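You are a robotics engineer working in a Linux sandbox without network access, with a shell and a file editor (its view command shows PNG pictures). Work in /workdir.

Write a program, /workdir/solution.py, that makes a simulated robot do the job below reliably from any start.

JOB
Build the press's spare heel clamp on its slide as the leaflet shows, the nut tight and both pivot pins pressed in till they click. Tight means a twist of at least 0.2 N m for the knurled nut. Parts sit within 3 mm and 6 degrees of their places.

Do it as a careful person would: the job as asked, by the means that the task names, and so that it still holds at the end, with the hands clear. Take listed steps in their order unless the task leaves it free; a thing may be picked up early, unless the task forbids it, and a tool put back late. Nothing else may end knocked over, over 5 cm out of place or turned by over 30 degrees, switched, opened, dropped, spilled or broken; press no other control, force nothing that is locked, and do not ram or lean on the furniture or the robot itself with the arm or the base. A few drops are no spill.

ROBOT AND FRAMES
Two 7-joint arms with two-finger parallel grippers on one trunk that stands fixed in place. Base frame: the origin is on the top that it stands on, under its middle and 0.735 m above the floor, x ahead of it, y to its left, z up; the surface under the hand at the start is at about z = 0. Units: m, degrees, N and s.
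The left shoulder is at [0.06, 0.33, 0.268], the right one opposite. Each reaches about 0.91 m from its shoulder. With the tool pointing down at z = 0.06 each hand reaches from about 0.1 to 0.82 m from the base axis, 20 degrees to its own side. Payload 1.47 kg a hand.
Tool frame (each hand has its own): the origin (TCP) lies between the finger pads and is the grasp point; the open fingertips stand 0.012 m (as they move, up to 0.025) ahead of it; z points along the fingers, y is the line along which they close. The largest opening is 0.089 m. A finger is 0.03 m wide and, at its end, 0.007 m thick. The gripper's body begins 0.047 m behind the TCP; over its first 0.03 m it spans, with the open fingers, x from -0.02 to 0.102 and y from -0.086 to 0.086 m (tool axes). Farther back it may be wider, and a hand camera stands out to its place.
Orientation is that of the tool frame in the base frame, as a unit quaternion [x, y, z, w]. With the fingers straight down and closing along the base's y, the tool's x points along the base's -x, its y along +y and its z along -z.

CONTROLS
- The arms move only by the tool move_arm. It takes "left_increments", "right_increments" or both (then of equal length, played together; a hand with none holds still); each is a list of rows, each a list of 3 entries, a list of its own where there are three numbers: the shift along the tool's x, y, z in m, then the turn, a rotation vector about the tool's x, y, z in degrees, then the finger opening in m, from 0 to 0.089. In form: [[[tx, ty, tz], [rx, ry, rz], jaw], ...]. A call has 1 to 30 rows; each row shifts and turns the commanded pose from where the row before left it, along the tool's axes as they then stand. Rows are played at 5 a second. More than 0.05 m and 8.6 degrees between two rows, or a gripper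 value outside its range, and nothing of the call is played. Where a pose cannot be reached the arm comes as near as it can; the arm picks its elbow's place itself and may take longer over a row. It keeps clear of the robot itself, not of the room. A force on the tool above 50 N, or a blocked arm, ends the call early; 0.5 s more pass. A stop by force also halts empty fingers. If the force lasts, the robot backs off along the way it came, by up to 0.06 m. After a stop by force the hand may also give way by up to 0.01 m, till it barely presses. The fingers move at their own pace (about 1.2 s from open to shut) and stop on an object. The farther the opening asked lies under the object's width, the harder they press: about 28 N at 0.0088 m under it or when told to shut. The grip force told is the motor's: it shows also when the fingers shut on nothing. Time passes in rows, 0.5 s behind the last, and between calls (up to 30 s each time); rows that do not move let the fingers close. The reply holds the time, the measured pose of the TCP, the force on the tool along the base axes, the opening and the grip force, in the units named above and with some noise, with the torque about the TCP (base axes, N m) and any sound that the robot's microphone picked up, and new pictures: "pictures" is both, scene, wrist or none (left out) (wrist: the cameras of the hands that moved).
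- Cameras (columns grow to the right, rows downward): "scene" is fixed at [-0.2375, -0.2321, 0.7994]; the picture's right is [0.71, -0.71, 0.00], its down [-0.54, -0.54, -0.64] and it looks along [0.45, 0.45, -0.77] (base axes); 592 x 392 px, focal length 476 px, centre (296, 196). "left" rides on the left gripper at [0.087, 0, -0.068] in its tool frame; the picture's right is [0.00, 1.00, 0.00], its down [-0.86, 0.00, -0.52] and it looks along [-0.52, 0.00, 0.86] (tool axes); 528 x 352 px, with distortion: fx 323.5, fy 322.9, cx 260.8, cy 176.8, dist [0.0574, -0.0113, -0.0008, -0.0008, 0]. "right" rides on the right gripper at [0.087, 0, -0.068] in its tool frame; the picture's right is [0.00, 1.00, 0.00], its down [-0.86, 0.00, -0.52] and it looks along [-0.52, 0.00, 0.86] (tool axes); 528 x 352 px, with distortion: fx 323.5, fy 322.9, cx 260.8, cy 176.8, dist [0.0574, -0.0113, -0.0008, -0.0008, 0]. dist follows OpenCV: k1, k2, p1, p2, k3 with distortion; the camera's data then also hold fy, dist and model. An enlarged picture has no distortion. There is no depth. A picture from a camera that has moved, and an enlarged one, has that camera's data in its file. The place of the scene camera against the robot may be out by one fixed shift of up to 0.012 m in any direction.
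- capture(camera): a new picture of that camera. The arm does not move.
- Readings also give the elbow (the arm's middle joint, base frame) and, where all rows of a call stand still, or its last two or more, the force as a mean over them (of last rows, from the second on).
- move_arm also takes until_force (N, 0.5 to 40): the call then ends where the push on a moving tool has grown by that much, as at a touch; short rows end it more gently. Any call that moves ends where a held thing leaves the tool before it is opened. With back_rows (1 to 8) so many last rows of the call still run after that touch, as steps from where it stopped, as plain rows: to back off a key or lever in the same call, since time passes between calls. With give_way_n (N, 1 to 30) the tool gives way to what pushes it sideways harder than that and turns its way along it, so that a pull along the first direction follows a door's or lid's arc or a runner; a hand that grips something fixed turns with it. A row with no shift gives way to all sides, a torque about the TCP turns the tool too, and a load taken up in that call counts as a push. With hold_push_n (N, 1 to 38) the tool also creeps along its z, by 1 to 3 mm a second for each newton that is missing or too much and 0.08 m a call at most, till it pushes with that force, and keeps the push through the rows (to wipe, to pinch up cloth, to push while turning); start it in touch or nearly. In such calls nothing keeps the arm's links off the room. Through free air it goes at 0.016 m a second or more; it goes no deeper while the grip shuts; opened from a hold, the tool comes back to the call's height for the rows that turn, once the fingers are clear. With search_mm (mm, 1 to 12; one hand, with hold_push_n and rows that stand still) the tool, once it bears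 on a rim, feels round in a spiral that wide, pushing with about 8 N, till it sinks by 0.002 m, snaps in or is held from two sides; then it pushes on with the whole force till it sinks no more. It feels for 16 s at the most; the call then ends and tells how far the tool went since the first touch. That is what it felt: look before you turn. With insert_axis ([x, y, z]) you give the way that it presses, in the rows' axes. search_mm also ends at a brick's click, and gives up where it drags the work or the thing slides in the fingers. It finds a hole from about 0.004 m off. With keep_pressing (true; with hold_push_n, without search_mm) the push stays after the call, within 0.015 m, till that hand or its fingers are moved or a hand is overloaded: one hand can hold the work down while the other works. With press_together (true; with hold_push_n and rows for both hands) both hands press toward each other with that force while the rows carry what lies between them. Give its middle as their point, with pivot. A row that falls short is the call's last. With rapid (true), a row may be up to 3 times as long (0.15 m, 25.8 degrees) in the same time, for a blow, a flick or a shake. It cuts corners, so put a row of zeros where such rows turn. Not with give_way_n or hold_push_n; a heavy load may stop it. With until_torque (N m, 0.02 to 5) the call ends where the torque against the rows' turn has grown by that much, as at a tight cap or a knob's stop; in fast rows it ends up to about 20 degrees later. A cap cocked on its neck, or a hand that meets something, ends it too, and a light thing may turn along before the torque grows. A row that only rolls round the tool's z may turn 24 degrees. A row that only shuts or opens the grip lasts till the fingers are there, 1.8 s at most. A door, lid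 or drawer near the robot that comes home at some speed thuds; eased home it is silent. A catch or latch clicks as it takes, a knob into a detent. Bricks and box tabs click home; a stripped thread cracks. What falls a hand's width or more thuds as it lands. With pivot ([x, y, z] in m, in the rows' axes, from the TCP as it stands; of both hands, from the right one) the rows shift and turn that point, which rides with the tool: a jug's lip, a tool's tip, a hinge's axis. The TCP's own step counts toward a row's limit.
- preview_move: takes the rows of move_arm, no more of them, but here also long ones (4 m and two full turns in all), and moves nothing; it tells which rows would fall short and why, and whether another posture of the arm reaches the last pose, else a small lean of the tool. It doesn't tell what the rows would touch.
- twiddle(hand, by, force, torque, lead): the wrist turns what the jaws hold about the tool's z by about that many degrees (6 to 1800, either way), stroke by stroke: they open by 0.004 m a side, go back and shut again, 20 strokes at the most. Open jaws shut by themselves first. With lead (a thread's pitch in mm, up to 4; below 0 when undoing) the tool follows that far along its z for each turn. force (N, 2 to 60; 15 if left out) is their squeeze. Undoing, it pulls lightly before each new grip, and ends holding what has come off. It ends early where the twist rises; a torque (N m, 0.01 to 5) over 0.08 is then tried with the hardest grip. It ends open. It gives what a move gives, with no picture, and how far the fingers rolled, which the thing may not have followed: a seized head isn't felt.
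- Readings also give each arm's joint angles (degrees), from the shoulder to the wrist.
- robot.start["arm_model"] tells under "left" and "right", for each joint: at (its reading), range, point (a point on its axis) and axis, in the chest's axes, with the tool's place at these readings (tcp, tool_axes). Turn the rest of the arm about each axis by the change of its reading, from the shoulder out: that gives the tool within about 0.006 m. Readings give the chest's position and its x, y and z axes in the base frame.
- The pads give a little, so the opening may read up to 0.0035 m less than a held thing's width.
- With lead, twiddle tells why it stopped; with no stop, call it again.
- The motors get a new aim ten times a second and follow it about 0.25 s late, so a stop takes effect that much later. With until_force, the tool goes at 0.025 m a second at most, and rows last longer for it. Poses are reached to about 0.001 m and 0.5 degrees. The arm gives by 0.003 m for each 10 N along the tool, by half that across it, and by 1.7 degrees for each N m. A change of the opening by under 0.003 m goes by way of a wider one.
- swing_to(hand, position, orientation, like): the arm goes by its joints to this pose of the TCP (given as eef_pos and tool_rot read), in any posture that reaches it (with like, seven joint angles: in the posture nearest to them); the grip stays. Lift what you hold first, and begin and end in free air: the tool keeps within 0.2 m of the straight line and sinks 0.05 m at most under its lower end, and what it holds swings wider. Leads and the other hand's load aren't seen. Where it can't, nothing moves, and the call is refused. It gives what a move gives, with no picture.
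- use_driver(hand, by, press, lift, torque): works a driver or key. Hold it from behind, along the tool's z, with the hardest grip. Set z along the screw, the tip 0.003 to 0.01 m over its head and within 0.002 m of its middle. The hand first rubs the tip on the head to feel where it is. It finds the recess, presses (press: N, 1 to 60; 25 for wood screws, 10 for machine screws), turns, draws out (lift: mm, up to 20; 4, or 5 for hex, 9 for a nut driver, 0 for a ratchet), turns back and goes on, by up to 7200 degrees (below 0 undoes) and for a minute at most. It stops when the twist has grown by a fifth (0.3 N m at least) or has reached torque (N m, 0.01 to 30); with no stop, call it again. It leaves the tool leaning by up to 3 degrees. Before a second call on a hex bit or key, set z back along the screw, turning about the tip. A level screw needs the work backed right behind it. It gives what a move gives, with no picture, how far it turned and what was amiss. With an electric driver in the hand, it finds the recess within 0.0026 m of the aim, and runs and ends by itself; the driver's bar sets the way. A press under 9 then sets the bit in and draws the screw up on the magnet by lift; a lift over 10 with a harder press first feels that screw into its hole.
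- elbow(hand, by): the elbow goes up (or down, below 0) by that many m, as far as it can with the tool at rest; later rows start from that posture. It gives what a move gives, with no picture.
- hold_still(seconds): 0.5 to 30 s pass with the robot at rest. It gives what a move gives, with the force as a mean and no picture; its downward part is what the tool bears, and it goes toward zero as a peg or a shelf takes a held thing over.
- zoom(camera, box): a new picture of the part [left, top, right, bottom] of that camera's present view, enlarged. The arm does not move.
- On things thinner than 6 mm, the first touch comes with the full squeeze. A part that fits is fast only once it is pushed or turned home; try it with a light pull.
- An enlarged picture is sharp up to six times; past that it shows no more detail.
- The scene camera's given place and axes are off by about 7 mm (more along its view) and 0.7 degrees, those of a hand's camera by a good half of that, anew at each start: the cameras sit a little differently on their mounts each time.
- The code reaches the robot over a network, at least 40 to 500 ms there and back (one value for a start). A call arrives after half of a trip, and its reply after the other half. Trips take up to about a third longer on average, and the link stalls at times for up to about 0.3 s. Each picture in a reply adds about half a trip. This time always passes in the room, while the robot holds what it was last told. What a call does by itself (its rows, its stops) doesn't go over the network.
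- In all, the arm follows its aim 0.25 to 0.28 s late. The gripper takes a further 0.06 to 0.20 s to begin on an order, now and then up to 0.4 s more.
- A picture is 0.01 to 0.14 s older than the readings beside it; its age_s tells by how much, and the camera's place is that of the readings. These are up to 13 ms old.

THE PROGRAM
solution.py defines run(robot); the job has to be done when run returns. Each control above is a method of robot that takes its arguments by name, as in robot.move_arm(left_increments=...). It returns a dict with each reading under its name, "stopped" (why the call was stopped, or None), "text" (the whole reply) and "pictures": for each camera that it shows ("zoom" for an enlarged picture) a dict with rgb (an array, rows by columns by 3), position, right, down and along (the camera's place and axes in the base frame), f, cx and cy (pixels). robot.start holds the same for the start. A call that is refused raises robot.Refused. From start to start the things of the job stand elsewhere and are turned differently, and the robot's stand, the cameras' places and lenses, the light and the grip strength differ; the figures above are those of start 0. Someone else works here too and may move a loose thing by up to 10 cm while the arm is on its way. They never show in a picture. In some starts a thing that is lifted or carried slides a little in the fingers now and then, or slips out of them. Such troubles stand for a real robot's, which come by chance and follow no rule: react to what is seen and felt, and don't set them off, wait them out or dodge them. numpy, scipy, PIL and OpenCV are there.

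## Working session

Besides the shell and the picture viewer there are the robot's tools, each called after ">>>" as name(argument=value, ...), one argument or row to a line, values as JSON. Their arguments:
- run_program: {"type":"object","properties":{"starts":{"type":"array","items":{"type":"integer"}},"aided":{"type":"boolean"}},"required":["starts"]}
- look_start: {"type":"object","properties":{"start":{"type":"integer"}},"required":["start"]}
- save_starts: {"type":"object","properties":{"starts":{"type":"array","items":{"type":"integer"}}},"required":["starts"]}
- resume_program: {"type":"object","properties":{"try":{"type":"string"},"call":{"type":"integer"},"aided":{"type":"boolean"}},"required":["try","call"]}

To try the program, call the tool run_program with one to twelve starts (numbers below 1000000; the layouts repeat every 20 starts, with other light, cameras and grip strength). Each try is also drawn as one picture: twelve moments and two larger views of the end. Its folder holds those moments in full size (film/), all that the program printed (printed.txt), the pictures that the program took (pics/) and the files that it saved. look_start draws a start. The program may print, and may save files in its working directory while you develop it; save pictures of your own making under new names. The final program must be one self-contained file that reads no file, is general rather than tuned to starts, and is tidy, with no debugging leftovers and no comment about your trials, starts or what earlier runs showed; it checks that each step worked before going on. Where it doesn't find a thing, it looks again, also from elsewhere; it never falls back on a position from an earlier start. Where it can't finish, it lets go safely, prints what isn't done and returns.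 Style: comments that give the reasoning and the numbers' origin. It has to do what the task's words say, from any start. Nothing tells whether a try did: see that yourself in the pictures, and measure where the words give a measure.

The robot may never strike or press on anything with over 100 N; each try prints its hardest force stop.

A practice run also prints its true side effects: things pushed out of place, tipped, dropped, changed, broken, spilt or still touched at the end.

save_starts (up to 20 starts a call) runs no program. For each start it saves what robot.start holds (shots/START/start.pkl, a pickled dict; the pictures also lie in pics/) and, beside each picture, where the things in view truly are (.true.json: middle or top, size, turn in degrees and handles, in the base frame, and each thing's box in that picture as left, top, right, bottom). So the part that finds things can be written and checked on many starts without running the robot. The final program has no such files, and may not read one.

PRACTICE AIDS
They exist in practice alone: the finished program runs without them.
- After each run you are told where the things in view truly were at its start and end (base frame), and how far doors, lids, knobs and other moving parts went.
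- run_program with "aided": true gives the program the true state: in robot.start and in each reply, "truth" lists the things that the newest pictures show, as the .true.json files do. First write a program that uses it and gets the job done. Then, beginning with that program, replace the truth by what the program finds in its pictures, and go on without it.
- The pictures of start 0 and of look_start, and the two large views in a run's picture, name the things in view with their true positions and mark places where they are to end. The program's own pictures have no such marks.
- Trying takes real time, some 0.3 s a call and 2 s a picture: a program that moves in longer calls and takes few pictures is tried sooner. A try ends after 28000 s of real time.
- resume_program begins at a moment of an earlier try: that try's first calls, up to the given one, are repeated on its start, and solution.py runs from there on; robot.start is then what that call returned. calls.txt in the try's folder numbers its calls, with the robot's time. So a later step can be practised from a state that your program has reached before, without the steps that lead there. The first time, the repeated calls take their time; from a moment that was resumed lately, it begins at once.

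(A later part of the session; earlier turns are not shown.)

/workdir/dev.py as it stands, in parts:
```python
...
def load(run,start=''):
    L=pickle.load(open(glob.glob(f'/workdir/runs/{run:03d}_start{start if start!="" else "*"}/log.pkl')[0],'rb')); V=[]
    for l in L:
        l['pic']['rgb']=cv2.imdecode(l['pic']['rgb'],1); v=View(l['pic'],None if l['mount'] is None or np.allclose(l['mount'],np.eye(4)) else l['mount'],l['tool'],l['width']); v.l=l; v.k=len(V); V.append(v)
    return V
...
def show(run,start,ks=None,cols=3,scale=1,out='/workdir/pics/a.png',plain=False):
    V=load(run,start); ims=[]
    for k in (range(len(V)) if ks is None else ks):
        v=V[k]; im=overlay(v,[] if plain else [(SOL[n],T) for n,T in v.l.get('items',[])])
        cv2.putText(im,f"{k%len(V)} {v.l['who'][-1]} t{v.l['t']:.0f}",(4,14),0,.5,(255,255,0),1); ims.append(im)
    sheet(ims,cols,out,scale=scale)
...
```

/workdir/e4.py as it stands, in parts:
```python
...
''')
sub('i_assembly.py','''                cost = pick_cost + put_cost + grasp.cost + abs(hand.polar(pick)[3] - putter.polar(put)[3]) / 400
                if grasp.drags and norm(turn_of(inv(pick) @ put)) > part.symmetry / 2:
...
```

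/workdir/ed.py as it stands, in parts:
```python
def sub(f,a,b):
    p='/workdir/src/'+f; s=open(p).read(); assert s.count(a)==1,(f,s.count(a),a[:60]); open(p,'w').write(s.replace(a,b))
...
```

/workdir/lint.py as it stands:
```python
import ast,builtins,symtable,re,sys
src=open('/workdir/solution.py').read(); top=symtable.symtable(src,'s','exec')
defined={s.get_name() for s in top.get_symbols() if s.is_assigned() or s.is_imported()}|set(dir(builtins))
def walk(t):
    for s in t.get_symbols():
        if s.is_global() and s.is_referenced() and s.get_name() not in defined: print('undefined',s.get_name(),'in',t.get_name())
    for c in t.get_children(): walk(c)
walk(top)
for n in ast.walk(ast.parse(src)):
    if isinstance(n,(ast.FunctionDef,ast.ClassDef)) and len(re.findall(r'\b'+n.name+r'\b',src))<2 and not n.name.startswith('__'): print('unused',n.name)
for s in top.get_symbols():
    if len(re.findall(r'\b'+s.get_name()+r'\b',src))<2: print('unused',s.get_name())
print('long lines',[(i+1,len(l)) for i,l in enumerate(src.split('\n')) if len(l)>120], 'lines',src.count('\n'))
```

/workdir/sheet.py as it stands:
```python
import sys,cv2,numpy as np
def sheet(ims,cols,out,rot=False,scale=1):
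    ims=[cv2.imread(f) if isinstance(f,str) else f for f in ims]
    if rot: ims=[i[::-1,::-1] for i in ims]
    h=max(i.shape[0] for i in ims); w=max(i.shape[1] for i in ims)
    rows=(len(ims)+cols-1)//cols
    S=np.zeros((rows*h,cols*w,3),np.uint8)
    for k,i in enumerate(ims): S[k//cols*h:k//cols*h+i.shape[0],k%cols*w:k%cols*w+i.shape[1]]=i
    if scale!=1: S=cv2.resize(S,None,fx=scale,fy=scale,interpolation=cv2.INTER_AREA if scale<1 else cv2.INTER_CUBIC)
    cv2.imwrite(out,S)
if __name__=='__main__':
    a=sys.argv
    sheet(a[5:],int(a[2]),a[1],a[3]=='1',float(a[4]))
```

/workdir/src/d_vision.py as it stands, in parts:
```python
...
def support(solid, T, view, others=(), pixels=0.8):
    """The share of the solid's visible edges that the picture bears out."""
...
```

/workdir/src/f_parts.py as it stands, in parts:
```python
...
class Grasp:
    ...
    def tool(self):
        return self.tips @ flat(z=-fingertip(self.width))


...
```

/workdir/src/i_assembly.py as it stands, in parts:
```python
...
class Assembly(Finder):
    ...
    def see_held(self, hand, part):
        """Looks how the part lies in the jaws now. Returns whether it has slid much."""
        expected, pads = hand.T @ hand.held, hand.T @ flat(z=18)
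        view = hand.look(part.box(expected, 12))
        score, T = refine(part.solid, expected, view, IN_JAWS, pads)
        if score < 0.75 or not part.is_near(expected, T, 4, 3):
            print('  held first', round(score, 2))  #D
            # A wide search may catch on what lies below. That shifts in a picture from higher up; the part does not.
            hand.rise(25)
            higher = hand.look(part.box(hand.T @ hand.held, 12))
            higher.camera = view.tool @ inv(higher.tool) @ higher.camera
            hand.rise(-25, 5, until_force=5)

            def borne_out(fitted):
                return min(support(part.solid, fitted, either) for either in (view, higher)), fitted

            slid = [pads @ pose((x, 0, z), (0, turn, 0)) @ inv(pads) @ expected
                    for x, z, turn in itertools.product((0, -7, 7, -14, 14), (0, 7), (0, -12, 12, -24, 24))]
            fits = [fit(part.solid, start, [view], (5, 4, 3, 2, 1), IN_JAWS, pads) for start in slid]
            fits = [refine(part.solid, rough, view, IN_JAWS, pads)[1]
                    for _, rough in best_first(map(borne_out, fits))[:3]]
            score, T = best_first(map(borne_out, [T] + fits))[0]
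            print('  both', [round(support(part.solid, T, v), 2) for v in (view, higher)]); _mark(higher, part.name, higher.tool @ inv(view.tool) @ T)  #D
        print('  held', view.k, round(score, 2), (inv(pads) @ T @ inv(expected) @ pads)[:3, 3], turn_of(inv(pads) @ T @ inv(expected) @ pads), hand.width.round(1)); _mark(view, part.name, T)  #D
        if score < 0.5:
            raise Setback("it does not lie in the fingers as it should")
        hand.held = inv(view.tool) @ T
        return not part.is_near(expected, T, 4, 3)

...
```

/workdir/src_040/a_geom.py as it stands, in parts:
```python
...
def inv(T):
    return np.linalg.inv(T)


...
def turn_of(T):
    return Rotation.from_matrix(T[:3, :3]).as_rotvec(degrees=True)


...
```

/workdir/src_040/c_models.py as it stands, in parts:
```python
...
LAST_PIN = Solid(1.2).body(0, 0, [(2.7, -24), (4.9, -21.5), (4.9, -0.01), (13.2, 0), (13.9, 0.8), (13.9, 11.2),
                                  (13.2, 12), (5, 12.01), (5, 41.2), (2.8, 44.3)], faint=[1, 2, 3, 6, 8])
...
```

>>> run_program(
  starts=[142,7,15,47,137,70,64],
)

```text
start 142: the program ran to its end; ended at 247 s after 125 calls; force stops 0; side effects: none; picture: runs/044_start142/film.png
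truly, at the start (base frame, m): height ring middle [0.234, -0.01, 0.006], turned -161.0 degrees; last pin middle [0.138, -0.091, 0.038], turned 161.0 degrees; heel band middle [0.215, 0.52, 0.018], turned -102.0 degrees; clamp arm middle [0.261, 0.326, 0.014], turned -91.0 degrees; clamp arm middle [0.314, 0.397, 0.014], turned -85.0 degrees; tie bar middle [0.385, -0.007, 0.005], turned -93.0 degrees; knurled nut middle [0.325, -0.041, 0.009], turned 144.0 degrees; pivot pin middle [0.155, -0.042, 0.024], turned 161.0 degrees; pivot pin middle [0.12, -0.14, 0.024], turned 161.0 degrees; heel clamp leaflet middle [0.545, 0.192, 0.133], turned -88.0 degrees; cedar heel block middle [0.292, -0.206, 0.025], turned 4.0 degrees; pin block middle [0.138, -0.091, 0.014], turned -109.0 degrees
truly, at the end (base frame, m): height ring middle [0.219, 0.135, 0.024], turned -157.0 degrees; last pin middle [0.221, 0.135, 0.04], turned -47.0 degrees; heel band middle [0.215, 0.52, 0.018], turned -102.0 degrees; clamp arm middle [0.261, 0.326, 0.014], turned -91.0 degrees; clamp arm middle [0.314, 0.397, 0.014], turned -85.0 degrees; tie bar middle [0.385, -0.007, 0.005], turned -93.0 degrees; knurled nut middle [0.326, -0.042, 0.009], turned 147.0 degrees; pivot pin middle [0.154, -0.041, 0.024], turned 161.0 degrees; pivot pin middle [0.12, -0.139, 0.024], turned 161.0 degrees; heel clamp leaflet middle [0.545, 0.192, 0.133], turned -88.0 degrees; shoe tree leaflet middle [0.519, -0.42, 0.133], turned -90.0 degrees; cedar toe block middle [0.298, -0.499, 0.026], turned -168.0 degrees; cedar side wing middle [0.194, -0.522, 0.024], turned -43.0 degrees; brass tube middle [0.214, -0.34, 0.018], turned 180.0 degrees; tube rest middle [0.195, -0.34, 0.009], turned -90.0 degrees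; brass tube middle [0.174, -0.34, 0.018], turned 180.0 degrees

start 7: the program ran to its end; ended at 200 s after 105 calls; force stops 0; side effects: none; picture: runs/044_start7/film.png
truly, at the start (base frame, m): height ring middle [0.495, 0.437, 0.006], turned -67.0 degrees; last pin middle [0.59, 0.325, 0.038], turned -79.0 degrees; heel band middle [0.19, -0.029, 0.018], turned 56.0 degrees; clamp arm middle [0.263, 0.174, 0.014], turned 53.0 degrees; clamp arm middle [0.178, 0.131, 0.014], turned 34.0 degrees; tie bar middle [0.371, 0.494, 0.005], turned 21.0 degrees; knurled nut middle [0.422, 0.43, 0.009], turned -33.0 degrees; pivot pin middle [0.539, 0.315, 0.024], turned -79.0 degrees; pivot pin middle [0.641, 0.335, 0.024], turned -79.0 degrees; heel clamp leaflet middle [0.215, 0.59, 0.133], turned 47.0 degrees; cedar heel block middle [0.575, 0.564, 0.025], turned 139.0 degrees; pin block middle [0.59, 0.325, 0.014], turned 11.0 degrees; brass tube middle [0.725, 0.604, 0.018], turned -45.0 degrees; brass tube middle [0.753, 0.576, 0.018], turned -45.0 degrees; tube rest middle [0.739, 0.591, 0.009], turned 45.0 degrees
truly, at the end (base frame, m): height ring middle [0.384, 0.272, 0.024], turned -58.0 degrees; last pin middle [0.385, 0.272, 0.04], turned -72.0 degrees; heel band middle [0.19, -0.029, 0.018], turned 56.0 degrees; clamp arm middle [0.263, 0.174, 0.014], turned 53.0 degrees; clamp arm middle [0.178, 0.131, 0.014], turned 34.0 degrees; tie bar middle [0.371, 0.494, 0.005], turned 21.0 degrees; knurled nut middle [0.422, 0.43, 0.009], turned -33.0 degrees; pivot pin middle [0.539, 0.315, 0.024], turned -79.0 degrees; pivot pin middle [0.641, 0.336, 0.024], turned -79.0 degrees; heel clamp leaflet middle [0.215, 0.59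, 0.133], turned 47.0 degrees; shoe care box middle [0.282, -0.517, 0.015], turned 135.0 degrees; blue polish tin middle [0.579, -0.616, 0.015], turned 132.0 degrees; shoe tree leaflet middle [0.566, 0.876, 0.133], turned 45.0 degrees; black polish tin middle [0.512, -0.697, 0.015], turned 122.0 degrees

start 15: the program ran to its end; ended at 220 s after 126 calls; force stops 0; side effects: none; picture: runs/044_start15/film.png
truly, at the start (base frame, m): height ring middle [0.421, -0.337, 0.006], turned -157.0 degrees; last pin middle [0.389, -0.443, 0.038], turned -118.0 degrees; heel band middle [0.161, 0.037, 0.018], turned -43.0 degrees; clamp arm middle [0.245, -0.054, 0.014], turned -54.0 degrees; clamp arm middle [0.082, -0.163, 0.014], turned -31.0 degrees; tie bar middle [0.485, -0.302, 0.005], turned -39.0 degrees; knurled nut middle [0.522, -0.268, 0.009], turned -137.0 degrees; pivot pin middle [0.344, -0.419, 0.024], turned -118.0 degrees; pivot pin middle [0.435, -0.468, 0.024], turned -118.0 degrees; heel clamp leaflet middle [0.517, 0.022, 0.133], turned -31.0 degrees; pin block middle [0.389, -0.443, 0.014], turned -28.0 degrees; cedar heel block middle [0.564, -0.434, 0.025], turned 49.0 degrees; brass tube middle [0.576, -0.612, 0.018], turned -135.0 degrees; brass tube middle [0.604, -0.584, 0.018], turned -135.0 degrees; tube rest middle [0.591, -0.597, 0.009], turned -45.0 degrees; cedar side wing middle [0.718, -0.726, 0.024], turned 2.0 degrees
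truly, at the end (base frame, m): height ring middle [0.273, -0.244, 0.024], turned -149.0 degrees; last pin middle [0.272, -0.244, 0.04], turned 65.0 degrees; heel band middle [0.161, 0.037, 0.018], turned -43.0 degrees; clamp arm middle [0.245, -0.054, 0.014], turned -54.0 degrees; clamp arm middle [0.082, -0.163, 0.014], turned -31.0 degrees; tie bar middle [0.485, -0.302, 0.005], turned -39.0 degrees; knurled nut middle [0.522, -0.268, 0.009], turned -137.0 degrees; pivot pin middle [0.343, -0.418, 0.024], turned -118.0 degrees; pivot pin middle [0.435, -0.468, 0.024], turned -118.0 degrees; heel clamp leaflet middle [0.517, 0.022, 0.133], turned -31.0 degrees

start 47: the program ran to its end; ended at 239 s after 134 calls; force stops 0; side effects: none; picture: runs/044_start47/film.png
truly, at the start (base frame, m): height ring middle [0.495, 0.437, 0.006], turned -67.0 degrees; last pin middle [0.59, 0.325, 0.038], turned -79.0 degrees; heel band middle [0.19, -0.029, 0.018], turned 56.0 degrees; clamp arm middle [0.263, 0.174, 0.014], turned 53.0 degrees; clamp arm middle [0.178, 0.131, 0.014], turned 34.0 degrees; tie bar middle [0.371, 0.494, 0.005], turned 21.0 degrees; knurled nut middle [0.422, 0.43, 0.009], turned -33.0 degrees; pivot pin middle [0.539, 0.315, 0.024], turned -79.0 degrees; pivot pin middle [0.641, 0.335, 0.024], turned -79.0 degrees; heel clamp leaflet middle [0.215, 0.59, 0.133], turned 47.0 degrees; cedar heel block middle [0.575, 0.564, 0.025], turned 139.0 degrees; pin block middle [0.59, 0.325, 0.014], turned 11.0 degrees
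truly, at the end (base frame, m): height ring middle [0.385, 0.272, 0.024], turned -74.0 degrees; last pin middle [0.385, 0.272, 0.04], turned 20.0 degrees; heel band middle [0.19, -0.029, 0.018], turned 56.0 degrees; clamp arm middle [0.263, 0.174, 0.014], turned 53.0 degrees; clamp arm middle [0.178, 0.131, 0.014], turned 34.0 degrees; tie bar middle [0.371, 0.494, 0.005], turned 21.0 degrees; knurled nut middle [0.422, 0.43, 0.009], turned -33.0 degrees; pivot pin middle [0.54, 0.316, 0.024], turned -79.0 degrees; pivot pin middle [0.642, 0.336, 0.024], turned -79.0 degrees; heel clamp leaflet middle [0.215, 0.59, 0.133], turned 47.0 degrees; cedar heel block middle [0.575, 0.564, 0.025], turned 139.0 degrees; shoe care box middle [0.282, -0.517, 0.015], turned 135.0 degrees; blue polish tin middle [0.579, -0.616, 0.015], turned 132.0 degrees; pin block middle [0.592, 0.326, 0.014], turned 11.0 degrees; black polish tin middle [0.512, -0.697, 0.015], turned 122.0 degrees; brass tube middle [0.725, 0.604, 0.018], turned -45.0 degrees

start 137: the program ran to its end; ended at 442 s after 215 calls; force stops 0; side effects: none; picture: runs/044_start137/film.png
truly, at the start (base frame, m): height ring middle [0.267, -0.515, 0.006], turned 179.0 degrees; last pin middle [0.155, -0.596, 0.038], turned 151.0 degrees; heel band middle [0.15, -0.015, 0.018], turned -87.0 degrees; clamp arm middle [0.157, -0.216, 0.014], turned -96.0 degrees; clamp arm middle [0.142, -0.13, 0.014], turned -101.0 degrees; tie bar middle [0.319, -0.561, 0.005], turned -92.0 degrees; knurled nut middle [0.259, -0.583, 0.009], turned -160.0 degrees; pivot pin middle [0.181, -0.551, 0.024], turned 151.0 degrees; pivot pin middle [0.13, -0.642, 0.024], turned 151.0 degrees; brass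 tube middle [0.174, -0.84, 0.018], turned 180.0 degrees; pin block middle [0.155, -0.596, 0.014], turned -119.0 degrees; brass tube middle [0.214, -0.84, 0.018], turned 180.0 degrees; tube rest middle [0.195, -0.84, 0.009], turned -90.0 degrees; cedar heel block middle [0.292, -0.706, 0.025], turned 4.0 degrees; cedar side wing middle [0.194, -1.022, 0.024], turned -43.0 degrees
truly, at the end (base frame, m): height ring middle [0.219, -0.365, 0.024], turned -124.0 degrees; last pin middle [0.22, -0.365, 0.04], turned -44.0 degrees; heel band middle [0.15, -0.015, 0.018], turned -87.0 degrees; clamp arm middle [0.157, -0.216, 0.014], turned -96.0 degrees; clamp arm middle [0.142, -0.13, 0.014], turned -101.0 degrees; tie bar middle [0.319, -0.561, 0.005], turned -92.0 degrees; knurled nut middle [0.259, -0.586, 0.009], turned -160.0 degrees; pivot pin middle [0.181, -0.553, 0.024], turned 150.0 degrees; pivot pin middle [0.129, -0.643, 0.024], turned 150.0 degrees; brass tube middle [0.174, -0.84, 0.018], turned 180.0 degrees; pin block middle [0.155, -0.598, 0.014], turned -120.0 degrees; tube rest middle [0.195, -0.84, 0.009], turned -90.0 degrees; brass tube middle [0.214, -0.84, 0.018], turned 180.0 degrees; cedar heel block middle [0.292, -0.706, 0.025], turned 4.0 degrees

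start 70: the program ran to its end; ended at 183 s after 97 calls; force stops 0; side effects: none; picture: runs/044_start70/film.png
truly, at the start (base frame, m): height ring middle [0.247, -0.011, 0.006], turned 161.0 degrees; last pin middle [0.128, -0.008, 0.038], turned -157.0 degrees; heel band middle [0.337, 0.518, 0.018], turned -80.0 degrees; clamp arm middle [0.281, 0.309, 0.014], turned -103.0 degrees; clamp arm middle [0.302, 0.398, 0.014], turned -85.0 degrees; tie bar middle [0.319, -0.069, 0.005], turned -85.0 degrees; knurled nut middle [0.268, -0.074, 0.009], turned -163.0 degrees; pivot pin middle [0.107, 0.04, 0.024], turned -157.0 degrees; pivot pin middle [0.148, -0.056, 0.024], turned -157.0 degrees; heel clamp leaflet middle [0.563, 0.094, 0.133], turned -72.0 degrees; cedar heel block middle [0.292, -0.206, 0.025], turned 4.0 degrees; pin block middle [0.128, -0.008, 0.014], turned -67.0 degrees
truly, at the end (base frame, m): height ring middle [0.22, 0.135, 0.024], turned 163.0 degrees; last pin middle [0.22, 0.135, 0.04], turned -150.0 degrees; heel band middle [0.337, 0.518, 0.018], turned -80.0 degrees; clamp arm middle [0.281, 0.309, 0.014], turned -103.0 degrees; clamp arm middle [0.302, 0.398, 0.014], turned -85.0 degrees; tie bar middle [0.319, -0.069, 0.005], turned -85.0 degrees; knurled nut middle [0.268, -0.074, 0.009], turned -163.0 degrees; pivot pin middle [0.107, 0.04, 0.024], turned -157.0 degrees; pivot pin middle [0.148, -0.055, 0.024], turned -157.0 degrees; shoe tree leaflet middle [0.519, -0.42, 0.133], turned -90.0 degrees; heel clamp leaflet middle [0.563, 0.094, 0.133], turned -72.0 degrees; cedar toe block middle [0.298, -0.499, 0.026], turned -168.0 degrees; cedar side wing middle [0.194, -0.522, 0.024],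 turned -43.0 degrees; brass tube middle [0.214, -0.34, 0.018], turned 180.0 degrees; tube rest middle [0.195, -0.34, 0.009], turned -90.0 degrees; brass tube middle [0.174, -0.34, 0.018], turned 180.0 degrees

start 64: the program ran to its end; ended at 315 s after 138 calls; force stops 0; side effects: none; picture: runs/044_start64/film.png
truly, at the start (base frame, m): height ring middle [0.374, -0.276, 0.006], turned -153.0 degrees; heel band middle [0.157, 0.157, 0.018], turned -21.0 degrees; clamp arm middle [0.242, 0.018, 0.014], turned -53.0 degrees; clamp arm middle [0.104, -0.104, 0.014], turned -42.0 degrees; tie bar middle [0.501, -0.137, 0.005], turned -22.0 degrees; knurled nut middle [0.456, -0.343, 0.009], turned -121.0 degrees; pivot pin middle [0.317, -0.393, 0.024], turned -135.0 degrees; heel clamp leaflet middle [0.582, 0.012, 0.133], turned -49.0 degrees; pin block middle [0.28, -0.356, 0.014], turned -45.0 degrees; cedar heel block middle [0.564, -0.363, 0.025], turned 49.0 degrees; brass tube middle [0.576, -0.541, 0.018], turned -135.0 degrees; brass tube middle [0.604, -0.513, 0.018], turned -135.0 degrees; tube rest middle [0.591, -0.527, 0.009], turned -45.0 degrees
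truly, at the end (base frame, m): height ring middle [0.272, -0.174, 0.024], turned -164.0 degrees; last pin middle [0.281, -0.286, 0.018], turned -158.0 degrees; heel band middle [0.157, 0.157, 0.018], turned -21.0 degrees; clamp arm middle [0.242, 0.018, 0.014], turned -53.0 degrees; clamp arm middle [0.104, -0.104, 0.014], turned -42.0 degrees; tie bar middle [0.501, -0.137, 0.005], turned -22.0 degrees; knurled nut middle [0.456, -0.343, 0.009], turned -121.0 degrees; pivot pin middle [0.241, -0.321, 0.024], turned -133.0 degrees; pivot pin middle [0.317, -0.393, 0.024], turned -133.0 degrees; heel clamp leaflet middle [0.582, 0.012, 0.133], turned -49.0 degrees
```

```bash
cd /workdir && for s in 64 137; do echo "#### $s"; sed -n '/DROP/,/== end/p' runs/044_start$s/dbg.txt | grep -v "sight" | cut -c1-130 | awk '/cands/{c++; if(c>2) next} {print}' | head -42; done; grep -h -A2 "held first" runs/04[2-4]*/dbg.txt
```

```text
#### 64
  DROP 0.41
last pin: dropped on purpose
SETBACK 130.5 [ 276.5 -280.7  116.1]
  cands 12 [(0.38, '(282.7,-289.4,14.7,-3.3,tilt95)'), (0.37, '(290.8,-285.6,32.7,68.2,tilt95)'), (0.36, '(283.8,-295.1,32.7,-111.
  cands 13 [(0.44, '(269.2,-290.9,14.7,-172.2,tilt95)'), (0.4, '(291.1,-285.8,32.7,67.8,tilt95)'), (0.39, '(278.5,-282.7,14.7,69.6
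  examine 14 last pin 0.23 (269.2,-290.9,14.7,-172.2,tilt95) (272.5,-291.4,14.3,-173.2,tilt70)
  STATE 2
  examine 19 last pin 0.33 (272.7,-179.5,42.0,1.6) (277.3,-175.5,23.9,2.1,tilt26)
  STATE 3
STUCK the last pin was not found
== end 272.1
#### 137
  DROP 0.6
last pin: dropped on purpose
SETBACK 97.7 [ 193.9 -457.5  117.9]
  cands 12 [(0.58, '(211.6,-502.9,14.7,118.8,tilt95)'), (0.49, '(223.4,-522.3,32.7,-60.8,tilt95)'), (0.47, '(216.5,-509.5,32.7,118
  examine 13 last pin 0.49 (211.6,-502.9,14.7,118.8,tilt95) (211.5,-502.1,13.7,107.4,tilt92)
  STATE 2
  cands 15 [(0.6, '(211.5,-502.0,14.7,118.8,tilt95)'), (0.51, '(216.4,-501.2,32.7,119.8,tilt95)'), (0.46, '(217.7,-500.1,32.7,116.
  examine 18 last pin 0.14 (363.4,-279.9,68.7,87.6,tilt95) (359.3,-303.6,58.0,-63.6,tilt96)
  STATE 3
  examine 21 last pin 0.55 (215.8,-494.3,32.7,117.7,tilt95) (211.9,-502.4,15.5,115.2,tilt95)
  STATE 4
  STATE 5
  stopover (254.1,-553.9,14.7,-120.0,tilt95) False
  choose right 1.94 1.94 True [array([-48., 228.,  29., -15.,   1.,   5.]), array([-49., 297.,  29., 109.,  -5.,  -2.])]
  grip 218.9 27.3 28.3 miss [-0.1 -0.3 -0.7] [-1.  -0.2  0.2]
last pin: it lay awkwardly and had to be moved first
SETBACK 236.4 [ 256.5 -550.5  112.3]
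  examine 25 last pin 0.61 (248.3,-559.6,14.7,-142.2,tilt95) (247.9,-559.5,13.9,-135.5,tilt94)
  STATE 6
  STATE 7
  stopover (254.1,-553.9,14.7,-120.0,tilt95) False
  choose right 1.18 1.18 True [array([-49., 298.,  28., -99.,  -4.,   1.]), array([-48., 294.,  28., -72.,  -5.,  -2.])]
last pin: the fingers did not get down to it
SETBACK 279.6 [ 247.9 -559.5   14.7]
  examine 29 last pin 0.63 (249.4,-560.7,14.7,-141.9,tilt95) (248.8,-560.1,14.6,-133.5,tilt95)
  STATE 8
  STATE 9
  stopover (254.1,-553.9,14.7,-120.0,tilt95) False
  choose right 1.62 1.62 True [array([-53., 296.,  30., -94.,  -5.,   0.]), array([-52., 301.,  30., -68.,  -5.,  -2.])]
last pin: the fingers did not get down to it
SETBACK 318.9 [ 248.8 -560.1   14.7]
  examine 33 last pin 0.57 (247.0,-557.3,14.7,-144.2,tilt95) (246.4,-556.1,14.1,-163.4,tilt94)
  STATE 10
  STATE 11
  stopover (254.1,-553.9,14.7,-120.0,tilt95) False
  choose right 2.2 2.2 True [array([-45., 299.,  29.,  76.,   5.,  -1.]), array([-44., 289.,  28., 104.,   5.,   1.])]
  grip 352.8 9.9 28.3 miss [-0.9  0.2 -0.5] [-0.7  0.2  0.6]
last pin: it lay awkwardly and had to be moved first
SETBACK 368.4 [ 263.4 -537.1   98.2]
  examine 37 last pin 0.54 (251.9,-555.9,14.7,-121.2,tilt95) (252.1,-555.6,13.3,-130.6,tilt96)
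  STATE 12
  choose right 13.29 13.29 True [array([-46., 290.,  30., -73., -51., -15.]), array([-13., 180.,  59.,  -2.,   2.,  42.])]
  held first 0.89
  both [np.float64(0.89), np.float64(0.66)]
  held 21 0.66 [-2.6 -0.2  0.5] [ 0.1  2.2 -3. ] 27.5
--
  held first 0.75
  both [np.float64(0.75), np.float64(0.8)]
  held 16 0.75 [ 0.2 -0.2 -0.6] [ 0.1 -0.4 -0. ] 9.7
```

```bash
cd /workdir && grep -l "held 21 0.66" runs/04[2-4]*/dbg.txt; python3 -c "
from dev import *
import subprocess
d=subprocess.getoutput('grep -l \"held 21 0.66\" runs/04[2-4]*/dbg.txt'); show(int(d[5:8]),d.split('start')[1].split('/')[0],[21,22,23])"
```

```text
runs/044_start15/dbg.txt
```

View /workdir/pics/a.png

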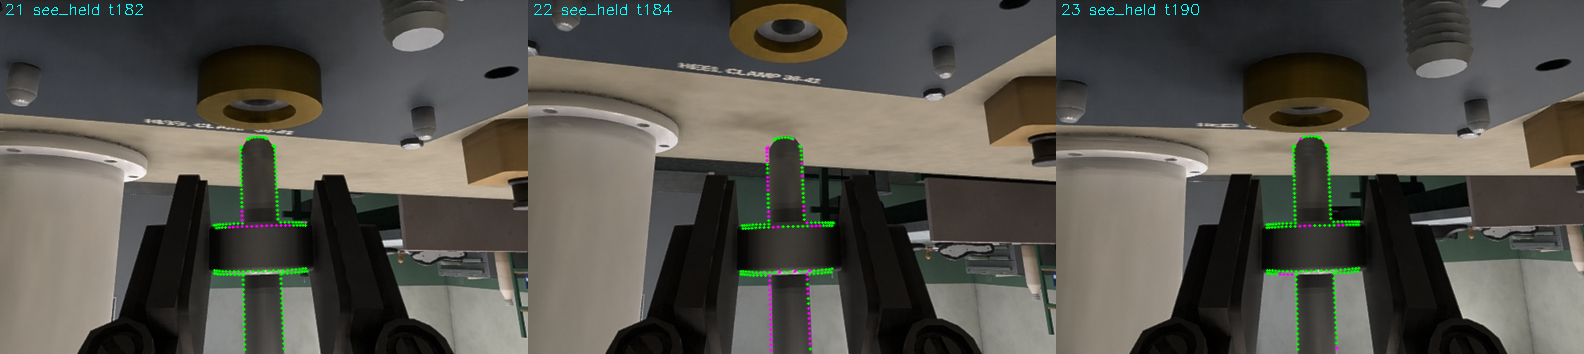

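```bash
cd /workdir && python3 -c "
from dev import *
V=load(44,15); a,b=V[21],V[22]; T=a.l['items'][-1][1]
print(a.f,b.f,a.centre,b.centre)
d=inv(a.camera)@a.tool@inv(b.tool)@b.camera; print(d[:3,3],turn_of(d))
c=b.camera; b.camera=a.tool@inv(b.tool)@c; print(support(LAST_PIN,T,a),support(LAST_PIN,T,b),support(LAST_PIN,T,b,pixels=2)); b.camera=a.camera; print(support(LAST_PIN,T,b),support(LAST_PIN,T,b,pixels=2))
"
```

```text
425.2 425.2 [251.5 126.6] [251.5 126.6]
[ 0.2 -0.3 -0.1] [-0.06  0.11  0.03]
0.8909090909090909 0.6646341463414634 0.9085365853658537
0.9451219512195121 0.9573170731707317
```

```bash
cd /workdir && python3 - <<'E'
from ed import *
sub('i_assembly.py','''            higher.camera = view.tool @ inv(higher.tool) @ higher.camera
''','''            higher.camera = view.camera
''')
E
./build.sh && python3 lint.py; ./build.sh dev; rm -rf src_045; cp -r src src_045
```

```text
long lines [] lines 1929
```

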